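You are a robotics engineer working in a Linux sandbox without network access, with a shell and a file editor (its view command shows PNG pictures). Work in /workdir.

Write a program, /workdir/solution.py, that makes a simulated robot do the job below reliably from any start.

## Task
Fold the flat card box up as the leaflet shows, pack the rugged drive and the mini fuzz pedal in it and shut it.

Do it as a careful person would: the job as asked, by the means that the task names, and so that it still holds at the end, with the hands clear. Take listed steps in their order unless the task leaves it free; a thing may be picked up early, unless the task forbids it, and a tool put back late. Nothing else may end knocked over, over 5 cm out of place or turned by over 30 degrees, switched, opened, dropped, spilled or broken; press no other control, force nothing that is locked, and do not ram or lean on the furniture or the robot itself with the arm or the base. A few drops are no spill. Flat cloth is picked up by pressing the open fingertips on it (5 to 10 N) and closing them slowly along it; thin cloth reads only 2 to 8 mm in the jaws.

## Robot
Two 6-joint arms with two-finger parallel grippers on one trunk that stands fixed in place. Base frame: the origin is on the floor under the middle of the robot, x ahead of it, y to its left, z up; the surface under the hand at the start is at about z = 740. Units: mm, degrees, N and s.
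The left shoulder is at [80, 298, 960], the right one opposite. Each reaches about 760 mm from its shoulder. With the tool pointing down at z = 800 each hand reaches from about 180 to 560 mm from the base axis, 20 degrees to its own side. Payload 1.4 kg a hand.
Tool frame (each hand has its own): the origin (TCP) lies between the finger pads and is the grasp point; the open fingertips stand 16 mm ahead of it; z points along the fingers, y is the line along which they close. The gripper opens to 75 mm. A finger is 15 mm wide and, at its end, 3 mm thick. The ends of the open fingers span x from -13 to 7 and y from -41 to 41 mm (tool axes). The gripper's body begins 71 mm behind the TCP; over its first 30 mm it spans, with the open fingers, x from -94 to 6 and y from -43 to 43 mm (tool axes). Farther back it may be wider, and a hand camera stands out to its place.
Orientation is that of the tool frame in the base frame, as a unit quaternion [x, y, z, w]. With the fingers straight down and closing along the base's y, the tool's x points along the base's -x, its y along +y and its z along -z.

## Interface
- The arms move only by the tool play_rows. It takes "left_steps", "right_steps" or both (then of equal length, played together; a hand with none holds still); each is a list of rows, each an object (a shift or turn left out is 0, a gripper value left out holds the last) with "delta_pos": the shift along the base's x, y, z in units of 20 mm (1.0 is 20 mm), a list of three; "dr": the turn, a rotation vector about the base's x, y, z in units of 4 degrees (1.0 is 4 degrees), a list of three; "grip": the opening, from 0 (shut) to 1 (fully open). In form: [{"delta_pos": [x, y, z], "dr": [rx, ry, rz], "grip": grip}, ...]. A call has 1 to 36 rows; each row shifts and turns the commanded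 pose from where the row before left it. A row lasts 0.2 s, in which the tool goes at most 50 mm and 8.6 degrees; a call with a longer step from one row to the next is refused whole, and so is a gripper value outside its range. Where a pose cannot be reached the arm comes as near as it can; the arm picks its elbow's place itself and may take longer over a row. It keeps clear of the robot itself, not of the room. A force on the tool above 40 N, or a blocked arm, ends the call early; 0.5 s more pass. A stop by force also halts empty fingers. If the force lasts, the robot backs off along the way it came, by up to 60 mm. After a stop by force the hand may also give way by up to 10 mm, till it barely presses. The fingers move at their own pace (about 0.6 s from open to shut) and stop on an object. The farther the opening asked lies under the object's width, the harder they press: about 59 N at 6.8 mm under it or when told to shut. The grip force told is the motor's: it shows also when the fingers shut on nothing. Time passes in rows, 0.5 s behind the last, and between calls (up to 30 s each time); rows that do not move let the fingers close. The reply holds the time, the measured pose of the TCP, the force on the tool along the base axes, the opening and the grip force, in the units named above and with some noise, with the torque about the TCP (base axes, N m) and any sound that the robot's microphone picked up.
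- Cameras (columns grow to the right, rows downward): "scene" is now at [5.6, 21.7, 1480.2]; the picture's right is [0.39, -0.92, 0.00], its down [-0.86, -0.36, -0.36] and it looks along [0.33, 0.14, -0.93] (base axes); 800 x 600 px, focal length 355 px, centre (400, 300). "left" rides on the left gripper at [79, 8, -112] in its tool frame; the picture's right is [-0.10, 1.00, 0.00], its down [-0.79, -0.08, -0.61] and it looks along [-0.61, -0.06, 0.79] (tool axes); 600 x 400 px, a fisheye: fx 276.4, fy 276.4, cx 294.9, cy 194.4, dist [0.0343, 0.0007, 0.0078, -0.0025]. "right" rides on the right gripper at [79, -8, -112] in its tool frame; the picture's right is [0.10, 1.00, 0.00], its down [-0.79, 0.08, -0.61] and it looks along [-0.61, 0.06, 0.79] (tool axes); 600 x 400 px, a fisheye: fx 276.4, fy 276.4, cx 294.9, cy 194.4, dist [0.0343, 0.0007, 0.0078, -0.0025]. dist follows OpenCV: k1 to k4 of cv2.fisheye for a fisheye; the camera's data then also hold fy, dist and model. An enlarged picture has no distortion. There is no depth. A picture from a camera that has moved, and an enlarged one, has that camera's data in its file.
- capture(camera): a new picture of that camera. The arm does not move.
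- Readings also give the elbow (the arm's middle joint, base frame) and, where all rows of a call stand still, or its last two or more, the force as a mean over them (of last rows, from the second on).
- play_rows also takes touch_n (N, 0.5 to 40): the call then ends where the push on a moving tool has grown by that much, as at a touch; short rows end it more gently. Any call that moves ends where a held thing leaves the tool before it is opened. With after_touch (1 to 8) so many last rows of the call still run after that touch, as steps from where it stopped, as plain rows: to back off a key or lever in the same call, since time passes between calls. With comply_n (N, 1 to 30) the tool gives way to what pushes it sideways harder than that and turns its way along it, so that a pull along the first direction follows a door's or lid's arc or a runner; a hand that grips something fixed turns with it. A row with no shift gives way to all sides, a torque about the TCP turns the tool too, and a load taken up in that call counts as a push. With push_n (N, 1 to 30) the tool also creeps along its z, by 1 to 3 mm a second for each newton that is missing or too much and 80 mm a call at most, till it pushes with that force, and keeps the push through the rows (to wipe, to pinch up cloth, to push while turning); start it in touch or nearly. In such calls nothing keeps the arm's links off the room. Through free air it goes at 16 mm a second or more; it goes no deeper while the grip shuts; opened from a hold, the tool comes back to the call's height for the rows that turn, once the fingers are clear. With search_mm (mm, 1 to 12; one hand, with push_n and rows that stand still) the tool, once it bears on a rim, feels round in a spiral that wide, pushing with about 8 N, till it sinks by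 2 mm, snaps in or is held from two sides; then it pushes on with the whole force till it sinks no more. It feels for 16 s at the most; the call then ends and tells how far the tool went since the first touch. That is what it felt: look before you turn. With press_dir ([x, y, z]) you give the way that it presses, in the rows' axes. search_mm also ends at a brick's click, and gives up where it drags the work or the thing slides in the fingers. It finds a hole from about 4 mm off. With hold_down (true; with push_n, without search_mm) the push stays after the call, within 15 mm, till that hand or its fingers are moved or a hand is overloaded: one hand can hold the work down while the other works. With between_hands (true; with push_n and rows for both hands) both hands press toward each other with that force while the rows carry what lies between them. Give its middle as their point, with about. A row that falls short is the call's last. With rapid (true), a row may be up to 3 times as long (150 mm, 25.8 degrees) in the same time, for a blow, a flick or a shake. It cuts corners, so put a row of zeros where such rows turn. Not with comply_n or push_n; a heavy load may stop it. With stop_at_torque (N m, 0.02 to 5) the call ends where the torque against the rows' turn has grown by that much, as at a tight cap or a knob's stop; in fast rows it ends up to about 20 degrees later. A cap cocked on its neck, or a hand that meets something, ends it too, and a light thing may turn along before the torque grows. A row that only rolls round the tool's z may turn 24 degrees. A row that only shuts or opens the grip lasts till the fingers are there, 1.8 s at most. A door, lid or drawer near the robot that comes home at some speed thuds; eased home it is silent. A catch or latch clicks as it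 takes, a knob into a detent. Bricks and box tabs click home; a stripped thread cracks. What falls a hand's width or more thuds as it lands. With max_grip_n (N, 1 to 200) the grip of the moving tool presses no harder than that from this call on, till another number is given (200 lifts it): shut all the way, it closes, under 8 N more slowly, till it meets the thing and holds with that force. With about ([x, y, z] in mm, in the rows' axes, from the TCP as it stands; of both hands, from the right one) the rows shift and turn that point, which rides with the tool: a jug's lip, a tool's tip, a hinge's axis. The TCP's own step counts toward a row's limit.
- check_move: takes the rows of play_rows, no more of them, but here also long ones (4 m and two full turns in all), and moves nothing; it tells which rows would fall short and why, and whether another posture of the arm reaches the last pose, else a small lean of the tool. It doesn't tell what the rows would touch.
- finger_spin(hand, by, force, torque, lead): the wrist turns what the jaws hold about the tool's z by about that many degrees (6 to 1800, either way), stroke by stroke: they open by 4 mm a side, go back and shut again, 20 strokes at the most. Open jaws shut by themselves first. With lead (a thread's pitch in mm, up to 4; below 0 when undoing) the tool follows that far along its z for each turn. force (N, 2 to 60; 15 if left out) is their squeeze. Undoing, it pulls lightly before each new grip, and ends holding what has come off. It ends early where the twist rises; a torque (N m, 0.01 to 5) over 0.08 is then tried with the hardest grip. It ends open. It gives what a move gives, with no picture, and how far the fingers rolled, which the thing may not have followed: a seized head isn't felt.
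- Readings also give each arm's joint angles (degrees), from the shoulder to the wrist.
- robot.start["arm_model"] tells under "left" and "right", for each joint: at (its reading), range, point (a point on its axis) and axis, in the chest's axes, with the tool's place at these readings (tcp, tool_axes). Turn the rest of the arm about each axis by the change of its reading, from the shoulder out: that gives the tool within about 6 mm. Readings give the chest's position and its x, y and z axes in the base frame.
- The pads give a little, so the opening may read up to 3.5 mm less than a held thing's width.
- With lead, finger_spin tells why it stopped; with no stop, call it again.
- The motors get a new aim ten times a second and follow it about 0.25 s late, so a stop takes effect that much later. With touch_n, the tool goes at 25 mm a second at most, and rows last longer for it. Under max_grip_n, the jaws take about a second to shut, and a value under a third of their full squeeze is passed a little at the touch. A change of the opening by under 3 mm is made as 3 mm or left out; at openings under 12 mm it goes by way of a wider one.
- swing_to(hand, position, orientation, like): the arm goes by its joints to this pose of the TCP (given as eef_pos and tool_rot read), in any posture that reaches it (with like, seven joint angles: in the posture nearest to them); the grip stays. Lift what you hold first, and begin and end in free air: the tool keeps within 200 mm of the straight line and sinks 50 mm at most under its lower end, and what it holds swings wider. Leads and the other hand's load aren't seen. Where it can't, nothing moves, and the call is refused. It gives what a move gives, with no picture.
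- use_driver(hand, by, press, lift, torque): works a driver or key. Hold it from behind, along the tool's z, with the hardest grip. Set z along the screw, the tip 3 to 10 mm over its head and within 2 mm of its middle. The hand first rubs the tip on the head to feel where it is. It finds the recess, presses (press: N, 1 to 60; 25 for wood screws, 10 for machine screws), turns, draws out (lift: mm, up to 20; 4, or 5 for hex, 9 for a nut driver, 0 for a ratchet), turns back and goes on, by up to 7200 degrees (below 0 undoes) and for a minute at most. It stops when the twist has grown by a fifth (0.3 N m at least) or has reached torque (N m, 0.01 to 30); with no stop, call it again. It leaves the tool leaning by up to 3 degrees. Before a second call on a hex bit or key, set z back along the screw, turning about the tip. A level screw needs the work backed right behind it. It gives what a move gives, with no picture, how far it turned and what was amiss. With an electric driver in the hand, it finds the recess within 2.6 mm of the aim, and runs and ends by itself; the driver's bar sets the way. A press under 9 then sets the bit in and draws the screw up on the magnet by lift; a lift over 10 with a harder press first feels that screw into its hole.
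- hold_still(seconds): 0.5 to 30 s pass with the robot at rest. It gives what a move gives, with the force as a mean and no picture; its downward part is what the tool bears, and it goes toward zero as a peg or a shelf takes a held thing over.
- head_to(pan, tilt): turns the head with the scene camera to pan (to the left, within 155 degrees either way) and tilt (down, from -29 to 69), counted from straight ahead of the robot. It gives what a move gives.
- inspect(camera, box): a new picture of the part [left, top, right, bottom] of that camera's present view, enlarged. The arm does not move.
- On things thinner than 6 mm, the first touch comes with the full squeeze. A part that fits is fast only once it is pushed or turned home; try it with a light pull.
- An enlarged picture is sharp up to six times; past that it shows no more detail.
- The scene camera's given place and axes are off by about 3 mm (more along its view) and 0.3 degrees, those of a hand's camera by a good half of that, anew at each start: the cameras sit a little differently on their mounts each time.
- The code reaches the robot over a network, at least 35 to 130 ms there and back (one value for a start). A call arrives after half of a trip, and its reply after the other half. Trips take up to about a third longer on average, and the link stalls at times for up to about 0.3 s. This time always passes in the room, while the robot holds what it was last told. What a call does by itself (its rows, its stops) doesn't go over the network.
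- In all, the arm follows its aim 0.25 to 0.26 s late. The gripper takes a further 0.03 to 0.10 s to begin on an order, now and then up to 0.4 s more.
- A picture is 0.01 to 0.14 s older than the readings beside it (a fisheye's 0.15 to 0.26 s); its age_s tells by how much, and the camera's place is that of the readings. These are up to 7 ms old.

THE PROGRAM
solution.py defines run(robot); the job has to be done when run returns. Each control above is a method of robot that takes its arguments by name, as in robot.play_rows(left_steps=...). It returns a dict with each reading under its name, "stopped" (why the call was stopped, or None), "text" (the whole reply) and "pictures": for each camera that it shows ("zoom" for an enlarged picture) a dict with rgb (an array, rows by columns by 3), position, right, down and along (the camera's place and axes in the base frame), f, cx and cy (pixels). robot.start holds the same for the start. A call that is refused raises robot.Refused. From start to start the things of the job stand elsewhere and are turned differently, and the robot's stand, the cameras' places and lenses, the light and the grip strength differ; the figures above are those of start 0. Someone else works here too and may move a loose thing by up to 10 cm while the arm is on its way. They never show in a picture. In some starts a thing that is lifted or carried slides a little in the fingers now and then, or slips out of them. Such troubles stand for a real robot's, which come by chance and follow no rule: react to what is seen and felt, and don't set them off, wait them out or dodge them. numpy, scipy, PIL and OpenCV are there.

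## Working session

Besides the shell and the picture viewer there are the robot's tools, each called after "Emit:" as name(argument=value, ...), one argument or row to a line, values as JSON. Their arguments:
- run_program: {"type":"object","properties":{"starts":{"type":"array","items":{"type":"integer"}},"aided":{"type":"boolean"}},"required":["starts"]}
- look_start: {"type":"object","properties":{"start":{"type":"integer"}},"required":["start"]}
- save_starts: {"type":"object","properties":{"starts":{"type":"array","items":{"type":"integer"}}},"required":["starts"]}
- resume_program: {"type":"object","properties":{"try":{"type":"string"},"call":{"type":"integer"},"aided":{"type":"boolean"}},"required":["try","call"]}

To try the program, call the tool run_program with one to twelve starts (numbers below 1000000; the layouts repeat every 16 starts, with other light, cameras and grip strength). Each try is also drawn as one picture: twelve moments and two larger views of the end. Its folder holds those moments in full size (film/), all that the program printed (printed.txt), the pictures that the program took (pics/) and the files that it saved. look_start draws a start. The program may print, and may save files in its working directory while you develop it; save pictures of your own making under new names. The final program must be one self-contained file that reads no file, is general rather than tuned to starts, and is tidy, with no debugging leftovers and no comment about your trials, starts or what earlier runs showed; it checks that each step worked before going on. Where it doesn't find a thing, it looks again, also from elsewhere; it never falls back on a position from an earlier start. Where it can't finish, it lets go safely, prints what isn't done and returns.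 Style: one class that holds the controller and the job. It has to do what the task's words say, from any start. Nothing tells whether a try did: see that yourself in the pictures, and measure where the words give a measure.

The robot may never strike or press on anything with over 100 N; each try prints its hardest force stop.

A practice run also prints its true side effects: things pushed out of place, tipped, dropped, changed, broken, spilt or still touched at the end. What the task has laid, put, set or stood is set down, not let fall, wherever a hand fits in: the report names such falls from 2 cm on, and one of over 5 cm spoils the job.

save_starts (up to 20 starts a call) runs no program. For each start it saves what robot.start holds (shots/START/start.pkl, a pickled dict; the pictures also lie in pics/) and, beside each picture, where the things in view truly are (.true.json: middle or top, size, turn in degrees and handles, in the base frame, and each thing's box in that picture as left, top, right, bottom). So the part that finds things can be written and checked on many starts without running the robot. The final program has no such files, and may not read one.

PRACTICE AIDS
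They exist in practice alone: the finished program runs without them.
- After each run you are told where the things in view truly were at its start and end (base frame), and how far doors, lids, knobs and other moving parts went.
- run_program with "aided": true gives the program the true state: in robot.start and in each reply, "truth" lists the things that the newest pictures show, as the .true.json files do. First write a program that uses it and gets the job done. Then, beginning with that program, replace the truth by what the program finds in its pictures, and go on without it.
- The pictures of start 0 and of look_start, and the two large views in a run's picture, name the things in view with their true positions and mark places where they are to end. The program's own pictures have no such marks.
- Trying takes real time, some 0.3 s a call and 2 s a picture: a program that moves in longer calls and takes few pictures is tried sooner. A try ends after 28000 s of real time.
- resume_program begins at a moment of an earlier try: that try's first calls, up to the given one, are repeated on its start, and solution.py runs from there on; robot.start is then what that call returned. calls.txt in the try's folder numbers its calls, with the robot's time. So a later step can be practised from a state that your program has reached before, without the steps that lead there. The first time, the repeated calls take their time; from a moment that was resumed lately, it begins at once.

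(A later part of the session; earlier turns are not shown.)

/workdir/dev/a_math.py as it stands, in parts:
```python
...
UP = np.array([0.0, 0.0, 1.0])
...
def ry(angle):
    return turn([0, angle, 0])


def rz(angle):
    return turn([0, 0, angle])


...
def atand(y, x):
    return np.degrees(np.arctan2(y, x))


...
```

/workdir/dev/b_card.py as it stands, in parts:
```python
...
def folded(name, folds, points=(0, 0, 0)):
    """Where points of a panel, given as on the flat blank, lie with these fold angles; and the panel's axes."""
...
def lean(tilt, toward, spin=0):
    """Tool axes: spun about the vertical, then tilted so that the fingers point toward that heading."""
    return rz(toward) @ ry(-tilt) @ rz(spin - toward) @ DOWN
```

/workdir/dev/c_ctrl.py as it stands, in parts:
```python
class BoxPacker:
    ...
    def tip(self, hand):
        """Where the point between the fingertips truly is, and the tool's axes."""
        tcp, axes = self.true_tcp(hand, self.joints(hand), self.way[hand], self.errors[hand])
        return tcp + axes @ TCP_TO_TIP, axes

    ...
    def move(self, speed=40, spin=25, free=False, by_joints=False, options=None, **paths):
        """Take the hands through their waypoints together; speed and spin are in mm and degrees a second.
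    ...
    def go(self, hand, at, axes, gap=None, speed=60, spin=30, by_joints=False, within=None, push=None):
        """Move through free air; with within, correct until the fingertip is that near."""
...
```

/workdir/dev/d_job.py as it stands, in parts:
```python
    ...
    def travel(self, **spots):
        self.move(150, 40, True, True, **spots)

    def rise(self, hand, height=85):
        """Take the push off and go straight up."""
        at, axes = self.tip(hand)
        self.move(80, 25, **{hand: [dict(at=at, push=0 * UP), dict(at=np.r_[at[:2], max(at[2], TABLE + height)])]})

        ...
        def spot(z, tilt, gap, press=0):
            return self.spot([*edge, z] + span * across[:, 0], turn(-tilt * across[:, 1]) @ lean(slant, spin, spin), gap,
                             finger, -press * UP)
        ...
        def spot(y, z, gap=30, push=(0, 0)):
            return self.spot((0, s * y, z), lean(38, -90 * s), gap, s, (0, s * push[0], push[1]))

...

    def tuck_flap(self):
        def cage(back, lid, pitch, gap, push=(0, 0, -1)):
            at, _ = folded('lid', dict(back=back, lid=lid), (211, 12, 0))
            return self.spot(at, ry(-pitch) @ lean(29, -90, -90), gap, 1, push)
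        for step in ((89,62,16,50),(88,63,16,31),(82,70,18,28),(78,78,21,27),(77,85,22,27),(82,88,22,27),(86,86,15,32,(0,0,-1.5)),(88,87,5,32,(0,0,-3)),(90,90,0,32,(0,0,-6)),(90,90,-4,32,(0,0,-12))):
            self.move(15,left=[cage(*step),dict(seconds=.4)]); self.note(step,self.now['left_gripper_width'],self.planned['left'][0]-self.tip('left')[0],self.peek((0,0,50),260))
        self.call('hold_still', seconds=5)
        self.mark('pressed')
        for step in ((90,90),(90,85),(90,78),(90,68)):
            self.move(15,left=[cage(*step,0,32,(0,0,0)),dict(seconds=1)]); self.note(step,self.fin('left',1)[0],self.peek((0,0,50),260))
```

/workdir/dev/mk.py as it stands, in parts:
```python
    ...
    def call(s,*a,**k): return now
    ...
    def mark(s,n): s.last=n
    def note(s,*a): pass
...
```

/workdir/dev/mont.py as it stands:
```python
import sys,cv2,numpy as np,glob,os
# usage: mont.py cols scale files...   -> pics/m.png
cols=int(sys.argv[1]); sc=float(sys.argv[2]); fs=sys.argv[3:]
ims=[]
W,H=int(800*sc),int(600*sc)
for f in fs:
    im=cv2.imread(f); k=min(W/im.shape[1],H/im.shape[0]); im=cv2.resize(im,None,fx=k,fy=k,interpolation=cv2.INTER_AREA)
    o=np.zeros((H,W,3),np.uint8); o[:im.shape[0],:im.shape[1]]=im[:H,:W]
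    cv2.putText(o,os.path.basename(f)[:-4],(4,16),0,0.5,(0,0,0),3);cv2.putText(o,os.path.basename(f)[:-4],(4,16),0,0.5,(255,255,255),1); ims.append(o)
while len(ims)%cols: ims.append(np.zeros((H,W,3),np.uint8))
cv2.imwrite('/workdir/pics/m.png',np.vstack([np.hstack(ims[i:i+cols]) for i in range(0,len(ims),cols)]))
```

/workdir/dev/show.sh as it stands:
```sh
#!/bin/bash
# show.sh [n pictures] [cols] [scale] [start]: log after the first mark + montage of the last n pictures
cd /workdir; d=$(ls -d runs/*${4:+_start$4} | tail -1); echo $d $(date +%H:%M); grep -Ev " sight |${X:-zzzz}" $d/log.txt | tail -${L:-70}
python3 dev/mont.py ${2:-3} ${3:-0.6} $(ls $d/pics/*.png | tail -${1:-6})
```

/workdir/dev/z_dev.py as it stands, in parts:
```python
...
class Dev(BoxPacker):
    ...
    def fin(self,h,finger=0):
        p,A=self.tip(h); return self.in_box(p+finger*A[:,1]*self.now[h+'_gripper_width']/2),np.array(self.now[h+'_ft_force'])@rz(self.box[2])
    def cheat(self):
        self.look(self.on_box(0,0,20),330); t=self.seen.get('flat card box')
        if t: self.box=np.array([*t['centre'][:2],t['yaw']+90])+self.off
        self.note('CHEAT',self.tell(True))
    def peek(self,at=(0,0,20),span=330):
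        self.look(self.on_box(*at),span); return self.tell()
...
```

```bash
cd /workdir && dev/show.sh 10 5 0.4
```

```text
runs/075_start13 07:40
449 CHEAT B=91 F=89 I=99 lb=92 lf=90 lw=103 ls=89 L=61 fl=92 rw=101 rs=89 T=80 box=[351, 49, 741],23,t0
451 (89, 62, 16, 50) 50.2 [-1.5 -3.8  2.2] L=63
453 (88, 63, 16, 31) 29.0 [ 3.4 -2.5  3.8] B=90 L=66 fl=98
455 (82, 70, 18, 28) 26.1 [ 4.5 -2.8  4.7] B=85 lb=90 L=74 fl=104 box=[353, 50, 741],23,t0
457 (78, 78, 21, 27) 26.4 [ 5.9 -1.8  3.9] lb=89 L=76 fl=106
459 (77, 85, 22, 27) 26.1 [ 6.1 -1.7  4. ] B=86 L=82 fl=104
461 (82, 88, 22, 27) 26.1 [ 2. -3.  2.] B=87 L=88 fl=100
463 (86, 86, 15, 32, (0, 0, -1.5)) 32.0 [-5.9 -4.7  0.5] fl=92
465 (88, 87, 5, 32, (0, 0, -3)) 32.0 [-7.6 -5.8  0.3] L=90
467 (90, 90, 0, 32, (0, 0, -6)) 31.7 [-8.9 -6.1 -4.2] L=92
469 (90, 90, -4, 32, (0, 0, -12)) 31.7 [-7.9 -7.3 -0.4] B=88 L=94
470 === MARK pressed t 808.3 F [-2.7, 3.6, 14.9] [0.8, 0.6, -0.6]
472 (90, 90) [-24.8  12.5  51.3] B=87 I=98 L=92 T=81 box=[352, 49, 741],24,t0
474 (90, 85) [-29.3  11.7  55.1] B=88 L=90
476 (90, 78) [-29.4  11.6  65.7] B=87 L=85
478 (90, 68) [-25.1  12.3  82.4] B=85 L=77
479 CHEAT B=85 F=89 I=98 lb=89 lf=90 lw=103 ls=89 L=77 fl=92 rw=101 rs=89 T=81 box=[352, 49, 741],24,t0
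479 === MARK end t 818.5 F [0.0, -1.4, -5.3] [-0.7, 0.8, -0.7]
```

View /workdir/pics/m.png

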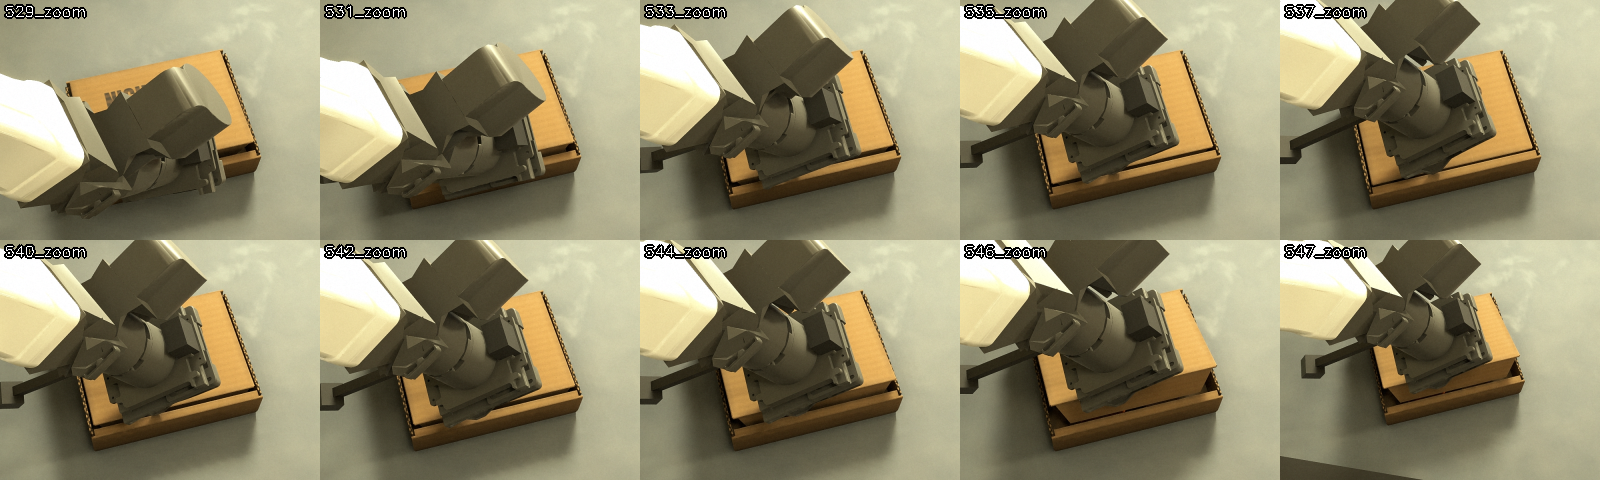

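```bash
cd /workdir && cat > dev/e14.py <<'E'
def experiment(d):
    global VERBOSE
    VERBOSE=False
    def cage(back, lid, pitch, gap, push=(0, 0, -1)):
        at, _ = folded('lid', dict(back=back, lid=lid), (211, 12, 0))
        return d.spot(at, ry(-pitch) @ lean(29, -90, -90), gap, 1, push)
    for step in ((90,90,-4,32,(-3,0,-10)),(90,90,-4,32,(-5,0,-10)),(90,90,-4,32,(-6,0,-22)),(90,90,-4,32,(-3,0,-5)),(90,90,-4,32,(-2,0,-2)),(90,90,-4,32,(-1.5,0,0)),(90,87,-4,32,(-1.5,0,0)),(90,83,-4,32,(-1,0,0)),(90,75,-4,32,(0,0,0))):
        d.move(15,left=[cage(*step),dict(seconds=1.4)]); d.note(step,d.fin('left',1)[0],d.peek((0,0,50),260))
    d.rise('left',200); d.note(d.peek((0,0,50),260))
    d.call('hold_still',seconds=10); d.cheat()
E
python3 dev/mk.py dev/e14.py 075 pressed
```

```text
resume call 470
```

Emit:
resume_program(
  try="075_start13",
  call=470,
  aided=true,
)

```text
start 13: the program ran to its end; ended at 845 s after 22 calls; force stops 0; side effects: none; picture: runs/076_start13/film.png
truly, at the start (base frame, mm): flat card box middle [332.0, 72.0, 741.0], turned -71.0 degrees; rugged drive middle [481.0, -154.0, 749.0], turned -56.0 degrees; flat card box inside top [333.0, 72.0, 743.0], turned -71.0 degrees; mini fuzz pedal middle [343.0, -172.0, 756.0], turned 107.0 degrees; flat card box left side middle [296.0, 179.0, 741.0], turned to 0.0 degrees (shut 90.0, open 0.0); flat card box back wall middle [415.0, 100.0, 741.0], turned to -0.0 degrees (shut 90.0, open 0.0); flat card box front wall middle [248.0, 43.0, 741.0], turned to -0.0 degrees (shut 90.0, open 0.0); flat card box left back ear middle [379.0, 207.0, 741.0], turned to 0.0 degrees (shut 90.0, open 0.0); flat card box left front ear middle [210.0, 150.0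, 741.0], turned to -0.0 degrees (shut 90.0, open 0.0); flat card box wall top middle [225.0, 35.0, 741.0], turned to -0.0 degrees (shut 90.0, open 0.0); flat card box inner wall middle [202.0, 27.0, 741.0], turned to -0.0 degrees (shut 90.0, open 0.0); flat card box right side middle [368.0, -36.0, 741.0], turned to 0.0 degrees (shut 90.0, open 0.0); flat card box lid middle [494.0, 126.0, 741.0], turned to -0.0 degrees (shut 90.0, open 0.0); flat card box right back ear middle [451.0, -7.0, 741.0], turned to 0.0 degrees (shut 90.0, open 0.0); flat card box right front ear middle [283.0, -64.0, 741.0], turned to 0.0 degrees (shut 90.0, open 0.0); flat card box left lid wing middle [464.0, 225.0, 741.0], turned to 0.0 degrees (shut 90.0, open 0.0)
truly, at the end (base frame, mm): flat card box middle [348.0, 48.0, 741.0], turned -66.0 degrees; rugged drive middle [339.0, 79.0, 752.0], turned -66.0 degrees; flat card box inside top [350.0, 49.0, 743.0], turned -66.0 degrees; mini fuzz pedal middle [365.0, 15.0, 759.0], turned 114.0 degrees; flat card box lid flap middle [384.0, 63.0, 886.0], turned to 91.9 degrees (shut 90.0, open 0.0); flat card box left lid wing middle [368.0, 148.0, 831.0], turned to 103.0 degrees (shut 90.0, open 0.0); flat card box wall top middle [290.0, 22.0, 785.0], turned to 86.7 degrees (shut 90.0, open 0.0); flat card box lid middle [416.0, 78.0, 834.0], turned to 56.7 degrees (shut 90.0, open 0.0); flat card box inner wall middle [294.0, 24.0, 764.0], turned to 92.4 degrees (shut 90.0, open 0.0); flat card box front wall middle [287.0, 21.0, 763.0], turned to 89.3 degrees (shut 90.0, open 0.0); flat card box left front ear middle [264.0, 81.0, 763.0], turned to 89.5 degrees (shut 90.0, open 0.0); flat card box right lid wing middle [436.0,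 -6.0, 831.0], turned to 100.9 degrees (shut 90.0, open 0.0); flat card box left side middle [312.0, 132.0, 763.0], turned to 89.6 degrees (shut 90.0, open 0.0); flat card box left back ear middle [380.0, 135.0, 763.0], turned to 88.7 degrees (shut 90.0, open 0.0); flat card box right side middle [385.0, -36.0, 763.0], turned to 89.6 degrees (shut 90.0, open 0.0); flat card box back wall middle [422.0, 80.0, 758.0], turned to 51.5 degrees (shut 90.0, open 0.0)
truly, parts that move: flat card box left side turns from 90 (shut) to 0 (open) degrees: 0 at the start, 0 to 89.7 on the way, 89.6 at the end; flat card box back wall turns from 90 (shut) to 0 (open) degrees: -0 at the start, -0 to 90.7 on the way, 51.5 at the end; flat card box front wall turns from 90 (shut) to 0 (open) degrees: -0 at the start, -0 to 89.4 on the way, 89.3 at the end; flat card box left back ear turns from 90 (shut) to 0 (open) degrees: 0 at the start, 0 to 92.4 on the way, 88.7 at the end; flat card box left front ear turns from 90 (shut) to 0 (open) degrees: -0 at the start, -0 to 89.5 on the way, 89.5 at the end; flat card box wall top turns from 90 (shut) to 0 (open) degrees: -0 at the start, -0 to 86.7 on the way, 86.7 at the end; flat card box inner wall turns from 90 (shut) to 0 (open) degrees: -0 at the start, -0 to 98.7 on the way, 92.4 at the end; flat card box right side turns from 90 (shut) to 0 (open) degrees: 0 at the start, 0 to 89.7 on the way, 89.6 at the end
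```

```bash
cd /workdir && dev/show.sh 10 5 0.4
```

```text
runs/076_start13 07:42
472 (90, 90, -4, 32, (-3, 0, -10)) [-26.2  15.6  46.5] I=98 T=81
474 (90, 90, -4, 32, (-5, 0, -10)) [-28.   15.8  46.4] lb=90 box=[352, 50, 742],23,t0
476 (90, 90, -4, 32, (-6, 0, -22)) [-32.8  21.   39.6] I=93 ls=90 L=95 rs=90 T=86 box=[352, 49, 744],23,t2
478 (90, 90, -4, 32, (-3, 0, -5)) [-28.9  13.6  46.3] I=92 T=87 box=[349, 48, 741],23,t0
480 (90, 90, -4, 32, (-2, 0, -2)) [-28.3  13.2  46.7] B=87
482 (90, 90, -4, 32, (-1.5, 0, 0)) [-28.2  12.9  47. ] 
484 (90, 87, -4, 32, (-1.5, 0, 0)) [-32.9  11.9  51.5] B=88 L=92 box=[348, 48, 741],24,t0
486 (90, 83, -4, 32, (-1, 0, 0)) [-33.4  12.5  57.4] B=87 L=89
488 (90, 75, -4, 32, (0, 0, 0)) [-30.6  12.7  70.3] B=86 L=83
490 B=52 lb=89 L=57
492 CHEAT B=52 F=89 I=92 lb=89 lf=90 lw=103 ls=90 L=57 fl=92 rw=101 rs=90 T=87 box=[348, 48, 741],24,t0
492 === MARK end t 844.9 F [0.9, -0.7, -4.1] [-0.1, 0.6, -0.7]
```

View /workdir/pics/m.png

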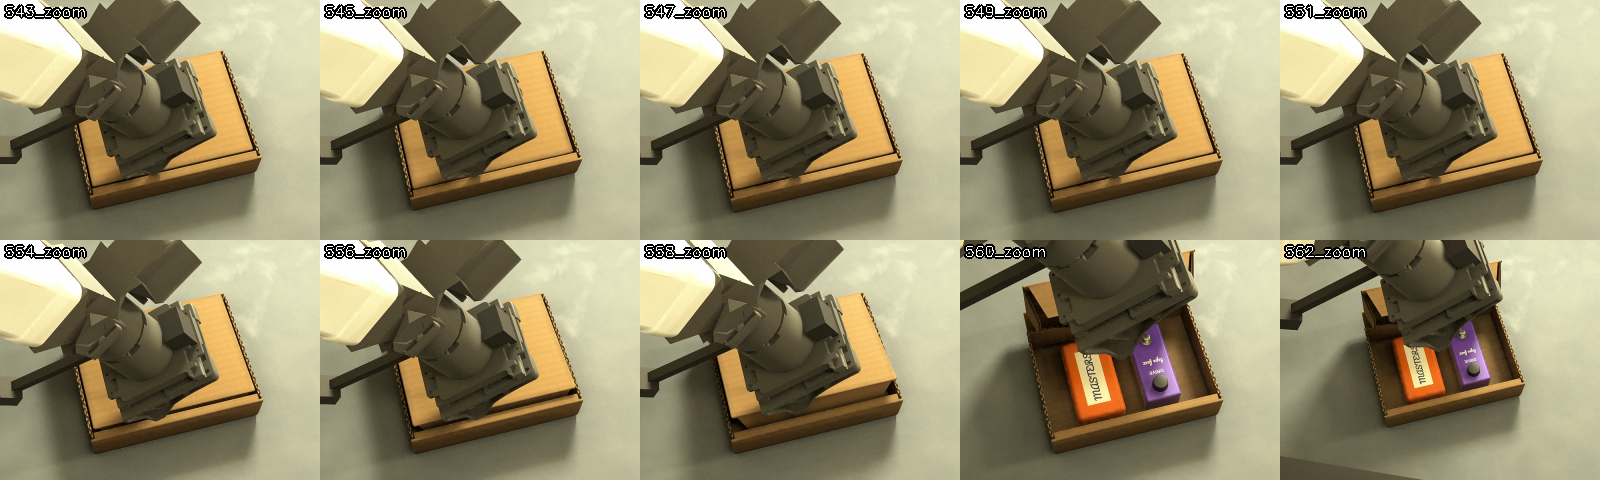

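```bash
cd /workdir && cat > dev/e14.py <<'E'
def experiment(d):
    global VERBOSE
    VERBOSE=False
    def at(x,z,push=(0,0,-1)):
        return d.spot((x,14,z), ry(4) @ lean(29, -90, -90), 32, 1, push)
    for step in ((-28,46,(0,0,-2)),(-31,51),(-35,51),(-39,51),(-43,50),(-46,48),(-48,46),(-50,44),(-50,44,(-2,0,-5)),(-50,44,(-4,0,-14)),(-48,46),(-48,52),(-48,60),(-46,70)):
        d.move(15,left=[at(*step),dict(seconds=1.4)]); d.note(step,d.fin('left',1)[0],d.peek((0,0,50),260),[d.seen.get('flat card box '+k,{}).get('now') for k in ('back wall','lid')])
    d.rise('left',200); d.note(d.peek((0,0,50),260))
E
python3 dev/mk.py dev/e14.py 075 pressed
```

```text
resume call 470
```

Emit:
resume_program(
  try="075_start13",
  call=470,
  aided=true,
)

```text
start 13: the program ran to its end; ended at 847 s after 30 calls; force stops 0; side effects: none; picture: runs/077_start13/film.png
truly, at the start (base frame, mm): flat card box middle [332.0, 72.0, 741.0], turned -71.0 degrees; rugged drive middle [481.0, -154.0, 749.0], turned -56.0 degrees; flat card box inside top [333.0, 72.0, 743.0], turned -71.0 degrees; mini fuzz pedal middle [343.0, -172.0, 756.0], turned 107.0 degrees; flat card box left side middle [296.0, 179.0, 741.0], turned to 0.0 degrees (shut 90.0, open 0.0); flat card box back wall middle [415.0, 100.0, 741.0], turned to -0.0 degrees (shut 90.0, open 0.0); flat card box front wall middle [248.0, 43.0, 741.0], turned to -0.0 degrees (shut 90.0, open 0.0); flat card box left back ear middle [379.0, 207.0, 741.0], turned to 0.0 degrees (shut 90.0, open 0.0); flat card box left front ear middle [210.0, 150.0, 741.0], turned to -0.0 degrees (shut 90.0, open 0.0); flat card box wall top middle [225.0, 35.0, 741.0], turned to -0.0 degrees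 (shut 90.0, open 0.0); flat card box inner wall middle [202.0, 27.0, 741.0], turned to -0.0 degrees (shut 90.0, open 0.0); flat card box right side middle [368.0, -36.0, 741.0], turned to 0.0 degrees (shut 90.0, open 0.0); flat card box lid middle [494.0, 126.0, 741.0], turned to -0.0 degrees (shut 90.0, open 0.0); flat card box right back ear middle [451.0, -7.0, 741.0], turned to 0.0 degrees (shut 90.0, open 0.0); flat card box right front ear middle [283.0, -64.0, 741.0], turned to 0.0 degrees (shut 90.0, open 0.0); flat card box left lid wing middle [464.0, 225.0, 741.0], turned to 0.0 degrees (shut 90.0, open 0.0)
truly, at the end (base frame, mm): flat card box middle [353.0, 50.0, 741.0], turned -67.0 degrees; rugged drive middle [343.0, 81.0, 752.0], turned -67.0 degrees; flat card box inside top [354.0, 51.0, 743.0], turned -67.0 degrees; mini fuzz pedal middle [369.0, 17.0, 759.0], turned 114.0 degrees; flat card box lid flap middle [390.0, 66.0, 887.0], turned to 91.4 degrees (shut 90.0, open 0.0); flat card box wall top middle [294.0, 25.0, 785.0], turned to 81.0 degrees (shut 90.0, open 0.0); flat card box left lid wing middle [374.0, 150.0, 832.0], turned to 102.9 degrees (shut 90.0, open 0.0); flat card box lid middle [422.0, 80.0, 834.0], turned to 55.8 degrees (shut 90.0, open 0.0); flat card box inner wall middle [298.0, 26.0, 764.0], turned to 98.0 degrees (shut 90.0, open 0.0); flat card box front wall middle [291.0, 23.0, 763.0], turned to 89.4 degrees (shut 90.0, open 0.0); flat card box left front ear middle [269.0, 84.0, 763.0], turned to 89.5 degrees (shut 90.0, open 0.0); flat card box right lid wing middle [441.0, -3.0, 832.0], turned to 100.8 degrees (shut 90.0, open 0.0); flat card box left side middle [316.0, 134.0, 763.0], turned to 89.4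 degrees (shut 90.0, open 0.0); flat card box left back ear middle [384.0, 137.0, 763.0], turned to 88.8 degrees (shut 90.0, open 0.0); flat card box right side middle [389.0, -34.0, 763.0], turned to 89.4 degrees (shut 90.0, open 0.0); cleaner bottle cap middle [241.0, -420.0, 748.0], turned 90.0 degrees
truly, parts that move: flat card box left side turns from 90 (shut) to 0 (open) degrees: 0 at the start, 0 to 89.5 on the way, 89.4 at the end; flat card box back wall turns from 90 (shut) to 0 (open) degrees: -0 at the start, -0 to 90.6 on the way, 51.2 at the end; flat card box front wall turns from 90 (shut) to 0 (open) degrees: -0 at the start, -0 to 89.4 on the way, 89.4 at the end; flat card box left back ear turns from 90 (shut) to 0 (open) degrees: 0 at the start, 0 to 90.1 on the way, 88.8 at the end; flat card box left front ear turns from 90 (shut) to 0 (open) degrees: -0 at the start, -0 to 89.5 on the way, 89.5 at the end; flat card box wall top turns from 90 (shut) to 0 (open) degrees: -0 at the start, -0 to 81 on the way, 81 at the end; flat card box inner wall turns from 90 (shut) to 0 (open) degrees: -0 at the start, -0 to 98 on the way, 98 at the end; flat card box right side turns from 90 (shut) to 0 (open) degrees: 0 at the start, 0 to 89.5 on the way, 89.4 at the end
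```

```bash
cd /workdir && dev/show.sh 10 5 0.4
```

```text
runs/077_start13 07:44
472 (-28, 46, (0, 0, -2)) [-22.   14.1  47.8] I=98 rb=89 T=81 [87.5, 94.1]
474 (-31, 51) [-22.4  13.9  50.3] B=87 L=93 box=[352, 50, 741],23,t0 [87.4, 93.0]
476 (-35, 51) [-27.3  15.7  49.9] B=89 L=92 [88.8, 91.6]
478 (-39, 51) [-34.4  16.8  48.4] B=91 lb=90 L=91 rb=90 [90.6, 90.7]
480 (-43, 50) [-39.7  17.7  47.1]  [90.6, 91.4]
482 (-46, 48) [-42.   17.5  45.6] L=92 [90.6, 92.2]
484 (-48, 46) [-42.9  17.4  44.5] box=[353, 50, 741],23,t0 [90.6, 92.5]
486 (-50, 44) [-43.   17.2  44.2] L=93 [90.6, 92.6]
488 (-50, 44, (-2, 0, -5)) [-44.3  17.4  43.5] ls=90 L=92 rs=90 box=[352, 50, 741],23,t0 [90.6, 92.5]
490 (-50, 44, (-4, 0, -14)) [-47.1  21.8  40.6]  [90.6, 92.5]
492 (-48, 46) [-43.9  15.9  45.6] fl=91 [90.6, 92.4]
494 (-48, 52) [-44.5  16.3  49.3] B=90 L=90 [90.4, 90.5]
496 (-48, 60) [-44.9  17.7  57.3] B=89 L=88 box=[353, 50, 741],23,t0 [88.9, 87.9]
498 (-46, 70) [-44.8  17.8  66.3] B=87 L=86 rs=89 [86.9, 85.6]
500 lb=89 ls=89 L=56
500 === MARK end t 846.9 F [-0.1, -1.2, -4.0] [0.3, 0.6, 0.3]
```

```bash
cd /workdir
python3 - <<'E'
s=open('dev/d_job.py').read()
i=s.index('    def tuck_flap(self):')
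s=s[:i]+'''    def back_stop(self):
        def spot(x, z, force=0):
            return self.spot((x, 38, z), lean(45, 80, 80), push=-force * UP)
        self.travel(right=self.spot((110, -100, 90), lean(45, 80, 80)))
        self.move(80, 25, True, right=[spot(112, 30), spot(108, 8)])
        self.go('right', **spot(98, 6), speed=20, within=2)
        self.move(20, right=spot(98, 2, 16))

    def tuck_flap(self, rest):
        def cage(lid, flap, force=0.0, off=0):
            folds = dict(back=86, lid=lid, flap=flap)
            near, far = folded('flap', folds, (255, 4, -off))[0], folded('lid', folds, (211, 4, 0))[0]
            way = folded('lid', folds, (109.6, 4, 12))[0] - near
            way /= np.linalg.norm(way)
            return self.spot(near, ry(-atand(*(far - near)[::-2])) @ lean(33, -90, -90), np.linalg.norm(far - near), -1,
                             force * way - 0.3 * UP)
        for step in ((62,rest,0,8),(62,rest,0.3),(62,70,2),(62,85,3.5),(64,100,5),(68,110,6),(76,108,6),(84,104,5.5),(86,95,3)):
            self.move(15,left=[cage(*step),dict(seconds=.4)]); self.note(step,self.now['left_gripper_width'],(self.planned['left'][0]-self.tip('left')[0])@rz(self.box[2]),self.peek((0,0,50),260))
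        self.mark('tucked')

        def press(lid, pitch, force):
            return self.spot(folded('lid', dict(back=87, lid=lid), (211, 4, 0))[0], ry(-pitch) @ lean(33, -90, -90), 34, 1, -force * UP)
        for step in ((86,22,1.5),(88,10,3),(93,0,6),(93,-4,12),(93,-4,0),(88,-4,0),(80,-4,0),(70,-4,0)):
            self.move(15,left=[press(*step),dict(seconds=1)]); self.note(step,self.fin('left',1)[0],self.peek((0,0,50),260))
'''
open('dev/d_job.py','w').write(s)
E
cat > dev/e13.py <<'E'
def experiment(d):
    global VERBOSE
    VERBOSE=False
    d.cheat()
    d.back_stop(); d.cheat(); d.mark('stop')
    d.tuck_flap(52); d.rise('left',150); d.cheat(); d.call('hold_still',seconds=20); d.cheat()
E
python3 dev/mk.py dev/e13.py 070 over; grep -E "CHEAT|MARK" runs/070*/log.txt
```

```text
resume call 429
DRY clear [(-2, 7, 0), (6, 7, 5)] ('tuck_flap', 882)
380 CHEAT lb=92 lf=90 lw=104 ls=89 fl=52 T=80 box=[364, 56, 741],18,t0
380 === MARK open t 678.9 F [5.6, 1.1, 1.9] [0.7, 0.5, -1.9]
414 CHEAT lb=92 lf=90 lw=104 ls=89 fl=52 T=80 box=[364, 56, 741],18,t0
414 === MARK packed t 741.1 F [0.3, 0.3, 0.1] [5.9, 1.0, 2.3]
429 CHEAT B=91 F=89 I=99 lb=92 lf=90 lw=103 ls=89 L=62 fl=52 rf=90 rw=98 T=80 box=[348, 50, 741],24,t0
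429 === MARK over t 758.2 F [2.0, 1.5, 5.3] [-0.6, 1.0, -1.4]
438 === MARK anchored t 773.1 F [0.1, -1.0, -4.4] [2.5, 1.2, 3.1]
450 === MARK tucked t 784.9 F [1.0, 0.8, 6.7] [7.0, -0.2, 8.3]
455 === MARK end t 795.4 F [-8.9, 7.6, 18.5] [-0.5, -2.9, 8.2]
```

Emit:
resume_program(
  try="070_start13",
  call=429,
  aided=true,
)

```text
start 13: the program ran to its end; ended at 773 s after 9 calls; force stops 0; side effects: post box lid is still touched; post box flap is still touched; picture: runs/078_start13/film.png
truly, at the start (base frame, mm): flat card box middle [332.0, 72.0, 741.0], turned -71.0 degrees; rugged drive middle [481.0, -154.0, 749.0], turned -56.0 degrees; flat card box inside top [333.0, 72.0, 743.0], turned -71.0 degrees; mini fuzz pedal middle [343.0, -172.0, 756.0], turned 107.0 degrees; flat card box left side middle [296.0, 179.0, 741.0], turned to 0.0 degrees (shut 90.0, open 0.0); flat card box back wall middle [415.0, 100.0, 741.0], turned to -0.0 degrees (shut 90.0, open 0.0); flat card box front wall middle [248.0, 43.0, 741.0], turned to -0.0 degrees (shut 90.0, open 0.0); flat card box left back ear middle [379.0, 207.0, 741.0], turned to 0.0 degrees (shut 90.0, open 0.0); flat card box left front ear middle [210.0, 150.0, 741.0], turned to -0.0 degrees (shut 90.0, open 0.0); flat card box wall top middle [225.0, 35.0, 741.0], turned to -0.0 degrees (shut 90.0, open 0.0); flat card box inner wall middle [202.0, 27.0, 741.0], turned to -0.0 degrees (shut 90.0, open 0.0); flat card box right side middle [368.0, -36.0, 741.0], turned to 0.0 degrees (shut 90.0, open 0.0); flat card box lid middle [494.0, 126.0, 741.0], turned to -0.0 degrees (shut 90.0, open 0.0); flat card box right back ear middle [451.0, -7.0, 741.0], turned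 to 0.0 degrees (shut 90.0, open 0.0); flat card box right front ear middle [283.0, -64.0, 741.0], turned to 0.0 degrees (shut 90.0, open 0.0); flat card box left lid wing middle [464.0, 225.0, 741.0], turned to 0.0 degrees (shut 90.0, open 0.0)
truly, at the end (base frame, mm): flat card box middle [348.0, 50.0, 741.0], turned -66.0 degrees; rugged drive middle [336.0, 79.0, 752.0], turned -67.0 degrees; mini fuzz pedal middle [364.0, 18.0, 759.0], turned 113.0 degrees; flat card box lid flap middle [292.0, 25.0, 829.0], turned to 52.2 degrees (shut 90.0, open 0.0); flat card box back wall middle [409.0, 76.0, 763.0], turned to 90.7 degrees (shut 90.0, open 0.0); flat card box left back ear middle [378.0, 137.0, 763.0], turned to 92.4 degrees (shut 90.0, open 0.0); flat card box wall top middle [290.0, 24.0, 785.0], turned to 80.2 degrees (shut 90.0, open 0.0); flat card box lid middle [357.0, 54.0, 811.0], turned to 64.2 degrees (shut 90.0, open 0.0); flat card box inner wall middle [293.0, 26.0, 765.0], turned to 98.7 degrees (shut 90.0, open 0.0); flat card box left lid wing middle [316.0, 127.0, 798.0], turned to 103.4 degrees (shut 90.0, open 0.0); flat card box left front ear middle [264.0, 84.0, 764.0], turned to 89.5 degrees (shut 90.0, open 0.0); flat card box front wall middle [287.0, 23.0, 763.0], turned to 89.4 degrees (shut 90.0, open 0.0); flat card box right back ear middle [432.0, 13.0, 763.0], turned to 93.0 degrees (shut 90.0, open 0.0); flat card box left side middle [311.0, 134.0, 763.0], turned to 88.6 degrees (shut 90.0, open 0.0); flat card box right lid wing middle [383.0, -27.0, 797.0], turned to 98.3 degrees (shut 90.0, open 0.0); flat card box right side middle [385.0, -35.0, 763.0], turned to 88.6 degrees (shut 90.0, open 0.0)
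truly, parts that move: flat card box left side turns from 90 (shut) to 0 (open) degrees: 0 at the start, 0 to 88.6 on the way, 88.6 at the end; flat card box back wall turns from 90 (shut) to 0 (open) degrees: -0 at the start, -0 to 90.7 on the way, 90.7 at the end; flat card box front wall turns from 90 (shut) to 0 (open) degrees: -0 at the start, -0 to 89.4 on the way, 89.4 at the end; flat card box left back ear turns from 90 (shut) to 0 (open) degrees: 0 at the start, 0 to 92.4 on the way, 92.4 at the end; flat card box left front ear turns from 90 (shut) to 0 (open) degrees: -0 at the start, -0 to 89.5 on the way, 89.5 at the end; flat card box wall top turns from 90 (shut) to 0 (open) degrees: -0 at the start, -0 to 80.2 on the way, 80.2 at the end; flat card box inner wall turns from 90 (shut) to 0 (open) degrees: -0 at the start, -0 to 98.7 on the way, 98.7 at the end; flat card box right side turns from 90 (shut) to 0 (open) degrees: 0 at the start, 0 to 88.6 on the way, 88.6 at the end
EXC
```

```bash
cd /workdir && dev/show.sh 20 5 0.4
```

```text
runs/078_start13 07:46
430 CHEAT B=91 F=89 I=99 lb=92 lf=90 lw=103 ls=89 L=62 fl=52 rw=98 rs=89 T=80 box=[348, 50, 741],24,t0
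437 CHEAT B=91 F=89 I=99 lb=92 lf=90 lw=103 ls=89 L=62 fl=52 rw=98 rs=89 T=80 box=[348, 50, 741],24,t0
437 === MARK stop t 771.0 F [1.6, -1.3, 2.6] [6.5, 1.1, 20.7]
437 CLEAR [(-3, 7, 0), (5, 7, 5)]
438 TEXT ['left hand out of reach, approached as far as the arm can: row 2 (row 2: the arm would meet the other arm; short by 2.0 mm and 3.0 degrees)']
438 EXC [('experiment', 981), ('tuck_flap', 882), ('move', 942), ('move', 342), ('play', 914), ('play', 387), ('call', 934)] RuntimeError('stop')
438 === MARK end t 772.7 F [-3.6, 3.0, -0.5] [4.8, 3.2, 16.6]
```

View /workdir/pics/m.png

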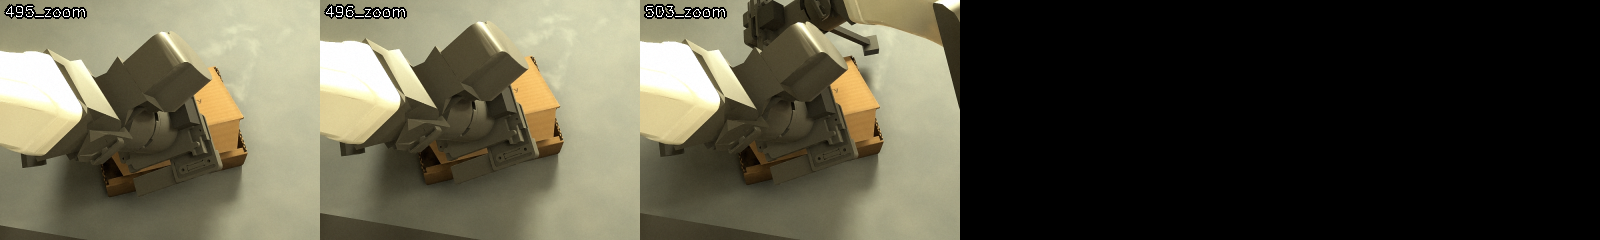

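```bash
cd /workdir && sed -i 's/@ lean(33, -90, -90)/@ lean(43, -90, -90)/' dev/d_job.py && cat > dev/e13.py <<'E'
def experiment(d):
    global VERBOSE
    VERBOSE=False
    d.tuck_flap(52); d.rise('left',150); d.cheat(); d.call('hold_still',seconds=20); d.cheat()
E
python3 dev/mk.py dev/e13.py 078 stop
```

```text
resume call 437
```

Emit:
resume_program(
  try="078_start13",
  call=437,
  aided=true,
)

```text
start 13: the program ran to its end; ended at 829 s after 38 calls; force stops 0; side effects: post box back is still touched; post box lid is still touched; picture: runs/079_start13/film.png
truly, at the start (base frame, mm): flat card box middle [332.0, 72.0, 741.0], turned -71.0 degrees; rugged drive middle [481.0, -154.0, 749.0], turned -56.0 degrees; flat card box inside top [333.0, 72.0, 743.0], turned -71.0 degrees; mini fuzz pedal middle [343.0, -172.0, 756.0], turned 107.0 degrees; flat card box left side middle [296.0, 179.0, 741.0], turned to 0.0 degrees (shut 90.0, open 0.0); flat card box back wall middle [415.0, 100.0, 741.0], turned to -0.0 degrees (shut 90.0, open 0.0); flat card box front wall middle [248.0, 43.0, 741.0], turned to -0.0 degrees (shut 90.0, open 0.0); flat card box left back ear middle [379.0, 207.0, 741.0], turned to 0.0 degrees (shut 90.0, open 0.0); flat card box left front ear middle [210.0, 150.0, 741.0], turned to -0.0 degrees (shut 90.0, open 0.0); flat card box wall top middle [225.0, 35.0, 741.0], turned to -0.0 degrees (shut 90.0, open 0.0); flat card box inner wall middle [202.0, 27.0, 741.0], turned to -0.0 degrees (shut 90.0, open 0.0); flat card box right side middle [368.0, -36.0, 741.0], turned to 0.0 degrees (shut 90.0, open 0.0); flat card box lid middle [494.0, 126.0, 741.0], turned to -0.0 degrees (shut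 90.0, open 0.0); flat card box right back ear middle [451.0, -7.0, 741.0], turned to 0.0 degrees (shut 90.0, open 0.0); flat card box right front ear middle [283.0, -64.0, 741.0], turned to 0.0 degrees (shut 90.0, open 0.0); flat card box left lid wing middle [464.0, 225.0, 741.0], turned to 0.0 degrees (shut 90.0, open 0.0)
truly, at the end (base frame, mm): flat card box middle [354.0, 47.0, 741.0], turned -65.0 degrees; rugged drive middle [342.0, 76.0, 752.0], turned -66.0 degrees; mini fuzz pedal middle [371.0, 15.0, 759.0], turned 115.0 degrees; flat card box back wall middle [416.0, 75.0, 763.0], turned to 85.5 degrees (shut 90.0, open 0.0); flat card box lid flap middle [318.0, 30.0, 869.0], turned to -26.2 degrees (shut 90.0, open 0.0); flat card box left back ear middle [384.0, 134.0, 763.0], turned to 89.4 degrees (shut 90.0, open 0.0); flat card box right back ear middle [440.0, 12.0, 763.0], turned to 89.6 degrees (shut 90.0, open 0.0); flat card box lid middle [372.0, 55.0, 819.0], turned to 60.0 degrees (shut 90.0, open 0.0); flat card box wall top middle [296.0, 20.0, 785.0], turned to 80.8 degrees (shut 90.0, open 0.0); flat card box left lid wing middle [327.0, 126.0, 808.0], turned to 103.2 degrees (shut 90.0, open 0.0); flat card box left side middle [316.0, 130.0, 763.0], turned to 89.5 degrees (shut 90.0, open 0.0); flat card box inner wall middle [300.0, 22.0, 764.0], turned to 98.1 degrees (shut 90.0, open 0.0); flat card box front wall middle [293.0, 19.0, 763.0], turned to 89.4 degrees (shut 90.0, open 0.0); flat card box left front ear middle [270.0, 79.0, 763.0], turned to 89.5 degrees (shut 90.0, open 0.0); flat card box right lid wing middle [397.0, -27.0, 808.0], turned to 98.2 degrees (shut 90.0, open 0.0); flat card box right side middle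 [392.0, -37.0, 763.0], turned to 89.5 degrees (shut 90.0, open 0.0)
truly, parts that move: flat card box left side turns from 90 (shut) to 0 (open) degrees: 0 at the start, 0 to 89.5 on the way, 89.5 at the end; flat card box back wall turns from 90 (shut) to 0 (open) degrees: -0 at the start, -0 to 90.7 on the way, 85.5 at the end; flat card box front wall turns from 90 (shut) to 0 (open) degrees: -0 at the start, -0 to 90.6 on the way, 89.4 at the end; flat card box left back ear turns from 90 (shut) to 0 (open) degrees: 0 at the start, 0 to 92.4 on the way, 89.4 at the end; flat card box left front ear turns from 90 (shut) to 0 (open) degrees: -0 at the start, -0 to 90.7 on the way, 89.5 at the end; flat card box wall top turns from 90 (shut) to 0 (open) degrees: -0 at the start, -0 to 80.8 on the way, 80.8 at the end; flat card box inner wall turns from 90 (shut) to 0 (open) degrees: -0 at the start, -0 to 98.7 on the way, 98.1 at the end; flat card box right side turns from 90 (shut) to 0 (open) degrees: 0 at the start, 0 to 89.5 on the way, 89.5 at the end
```

```bash
cd /workdir && dev/show.sh 20 5 0.4
```

```text
runs/079_start13 07:48
439 (62, 52, 0, 8) 45.5 [ 11.5 -11.    3.1] B=89 L=67 fl=-15
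441 (62, 52, 0.3) 40.3 [ 18.6 -11.5   6.7] L=71 fl=-11
443 (62, 70, 2) 37.6 [ 23.4 -11.2   8.2] L=73 fl=-5
445 (62, 85, 3.5) 35.6 [ 28.4 -11.   11.7] L=75 fl=-2
447 (64, 100, 5) 31.7 [ 34.4 -11.4  17.9] L=80 fl=0
449 (68, 110, 6) 28.1 [ 37.5 -12.5  25. ] L=86 fl=-1 box=[348, 50, 741],23,t0
451 (76, 108, 6) 28.7 [ 31.9 -12.1  19.9] B=88 F=91 I=98 lb=90 lf=91 L=90 fl=9 rb=91 T=81 box=[349, 50, 741],23,t0
453 (84, 104, 5.5) 28.1 [23.3  1.3  6.4] B=87 F=90 lb=89 lf=90 L=91 fl=11 rb=90 box=[356, 46, 741],26,t0
455 (86, 95, 3) 32.0 [15.7  6.   1.7] F=89 lb=90 fl=-1
455 === MARK tucked t 787.5 F [-11.1, -1.2, -4.8] [5.5, 3.1, 15.2]
457 (86, 22, 1.5) [-33.1  -1.1  62.2] B=88 L=87 fl=-29 box=[356, 47, 741],25,t0
459 (88, 10, 3) [-30.5   0.2  59.3] L=88 fl=-47
461 (93, 0, 6) [-29.9   0.8  49.3] L=93 fl=-62
463 (93, -4, 12) [-29.8   3.   45.7] lb=89 ls=90 L=94 fl=-68
465 (93, -4, 0) [-28.3  -0.   49. ] 
467 (88, -4, 0) [-30.5  -0.5  59.9] L=89 fl=-57
469 (80, -4, 0) [-30.3  -0.2  72.9] L=82 fl=-46 rs=90
471 (70, -4, 0) [-27.2   0.   88.7] L=74 fl=-36
473 CHEAT B=88 F=89 I=98 lb=89 lf=90 lw=103 ls=90 L=60 fl=-26 rw=98 rs=90 T=81 box=[356, 47, 741],25,t0
475 CHEAT B=86 F=89 I=98 lb=89 lf=90 lw=103 ls=90 L=60 fl=-26 rw=98 rs=90 T=81 box=[354, 47, 741],25,t0
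475 === MARK end t 829.1 F [1.5, -1.3, -3.3] [4.2, 1.6, 15.1]
```

View /workdir/pics/m.png

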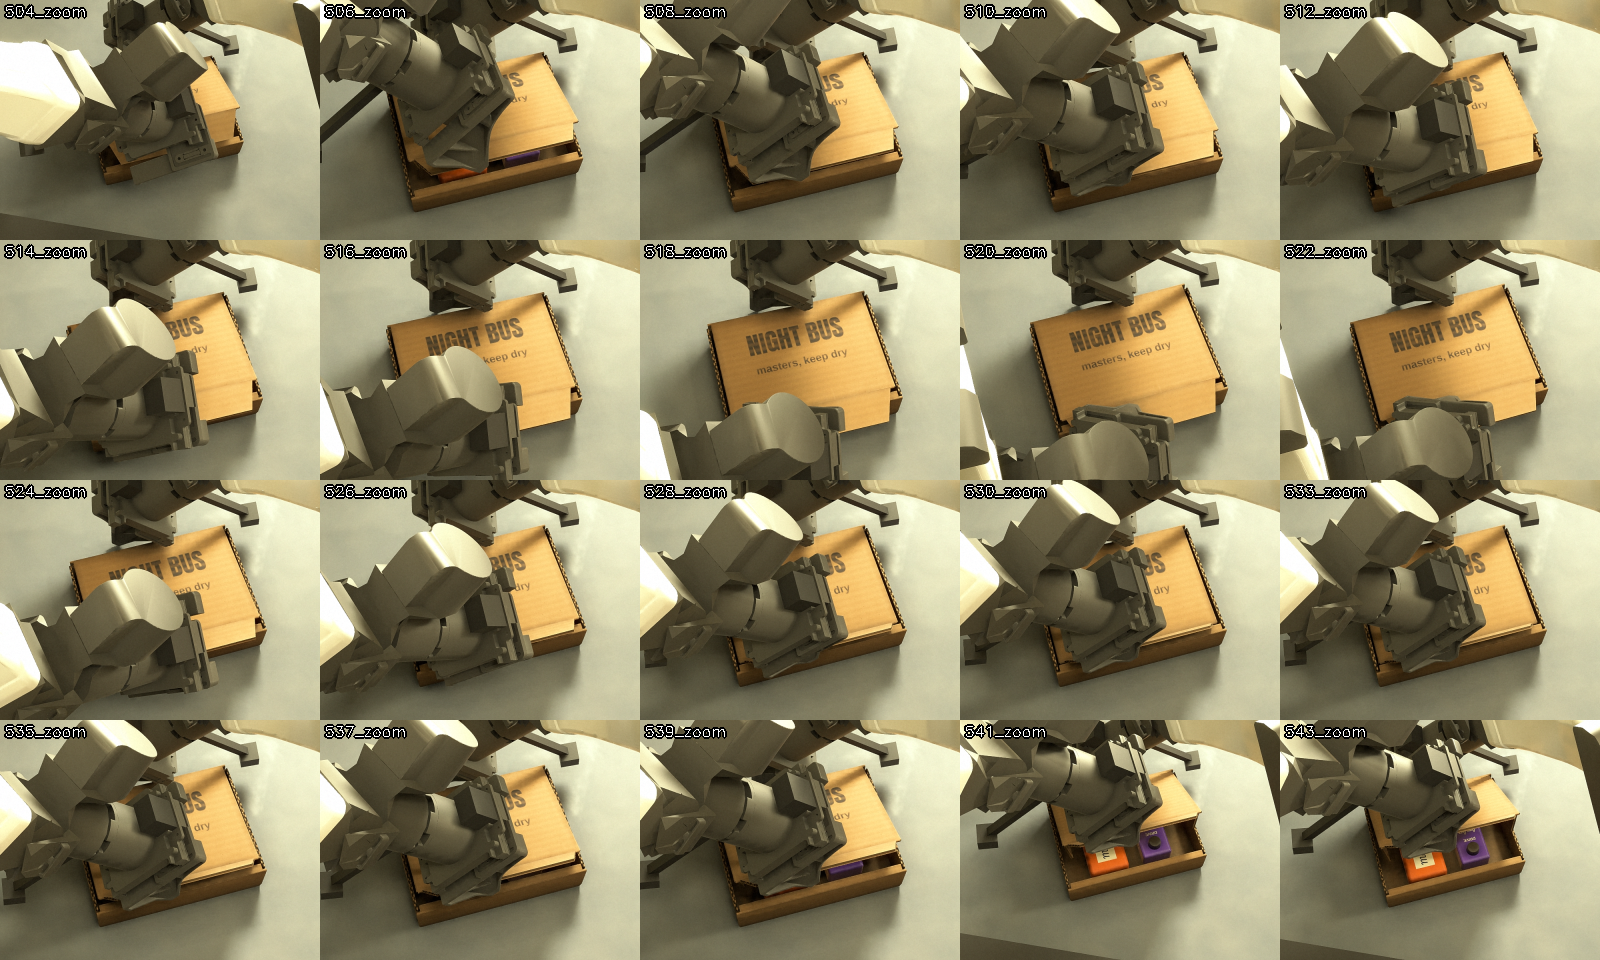

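```bash
cd /workdir && python3 - <<'E'
s=open('dev/d_job.py').read()
i=s.index('    def tuck_flap(self')
s=s[:i]+'''    def tuck_flap(self, rest):
        def press(lid, pitch, force, gap=34, back=87):
            return self.spot(folded('lid', dict(back=back, lid=lid), (211, 4, 0))[0], ry(-pitch) @ lean(43, -90, -90), gap, 1, -force * UP)

        def cage(lid, flap, force=0.0, off=0):
            folds = dict(back=86, lid=lid, flap=flap)
            near, far = folded('flap', folds, (255, 4, -off))[0], folded('lid', folds, (211, 4, 0))[0]
            way = folded('lid', folds, (109.6, 4, 12))[0] - near
            way /= np.linalg.norm(way)
            return self.spot(near, ry(-atand(*(far - near)[::-2])) @ lean(43, -90, -90), np.linalg.norm(far - near), -1,
                             force * way - 0.3 * UP)
        self.move(15,left=[press(62,-14,.8,75,90),press(62,-14,.8,42,90)]); self.note(self.peek((0,0,50),260))
        for step in ((64,rest,0.3),(64,70,2),(64,85,3.5),(64,100,5),(68,110,6),(76,108,6),(84,104,5.5),(86,95,3)):
            self.move(15,left=[cage(*step),dict(seconds=.4)]); self.note(step,self.now['left_gripper_width'],(self.planned['left'][0]-self.tip('left')[0])@rz(self.box[2]),self.peek((0,0,50),260))
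        self.mark('tucked')
        for step in ((86,22,1.5),(88,10,3),(93,0,6),(93,-4,12),(93,-4,0),(88,-4,0),(80,-4,0),(70,-4,0)):
            self.move(15,left=[press(*step),dict(seconds=1)]); self.note(step,self.fin('left',1)[0],self.peek((0,0,50),260))
'''
open('dev/d_job.py','w').write(s)
E
python3 dev/mk.py dev/e13.py 078 stop
```

```text
resume call 437
```

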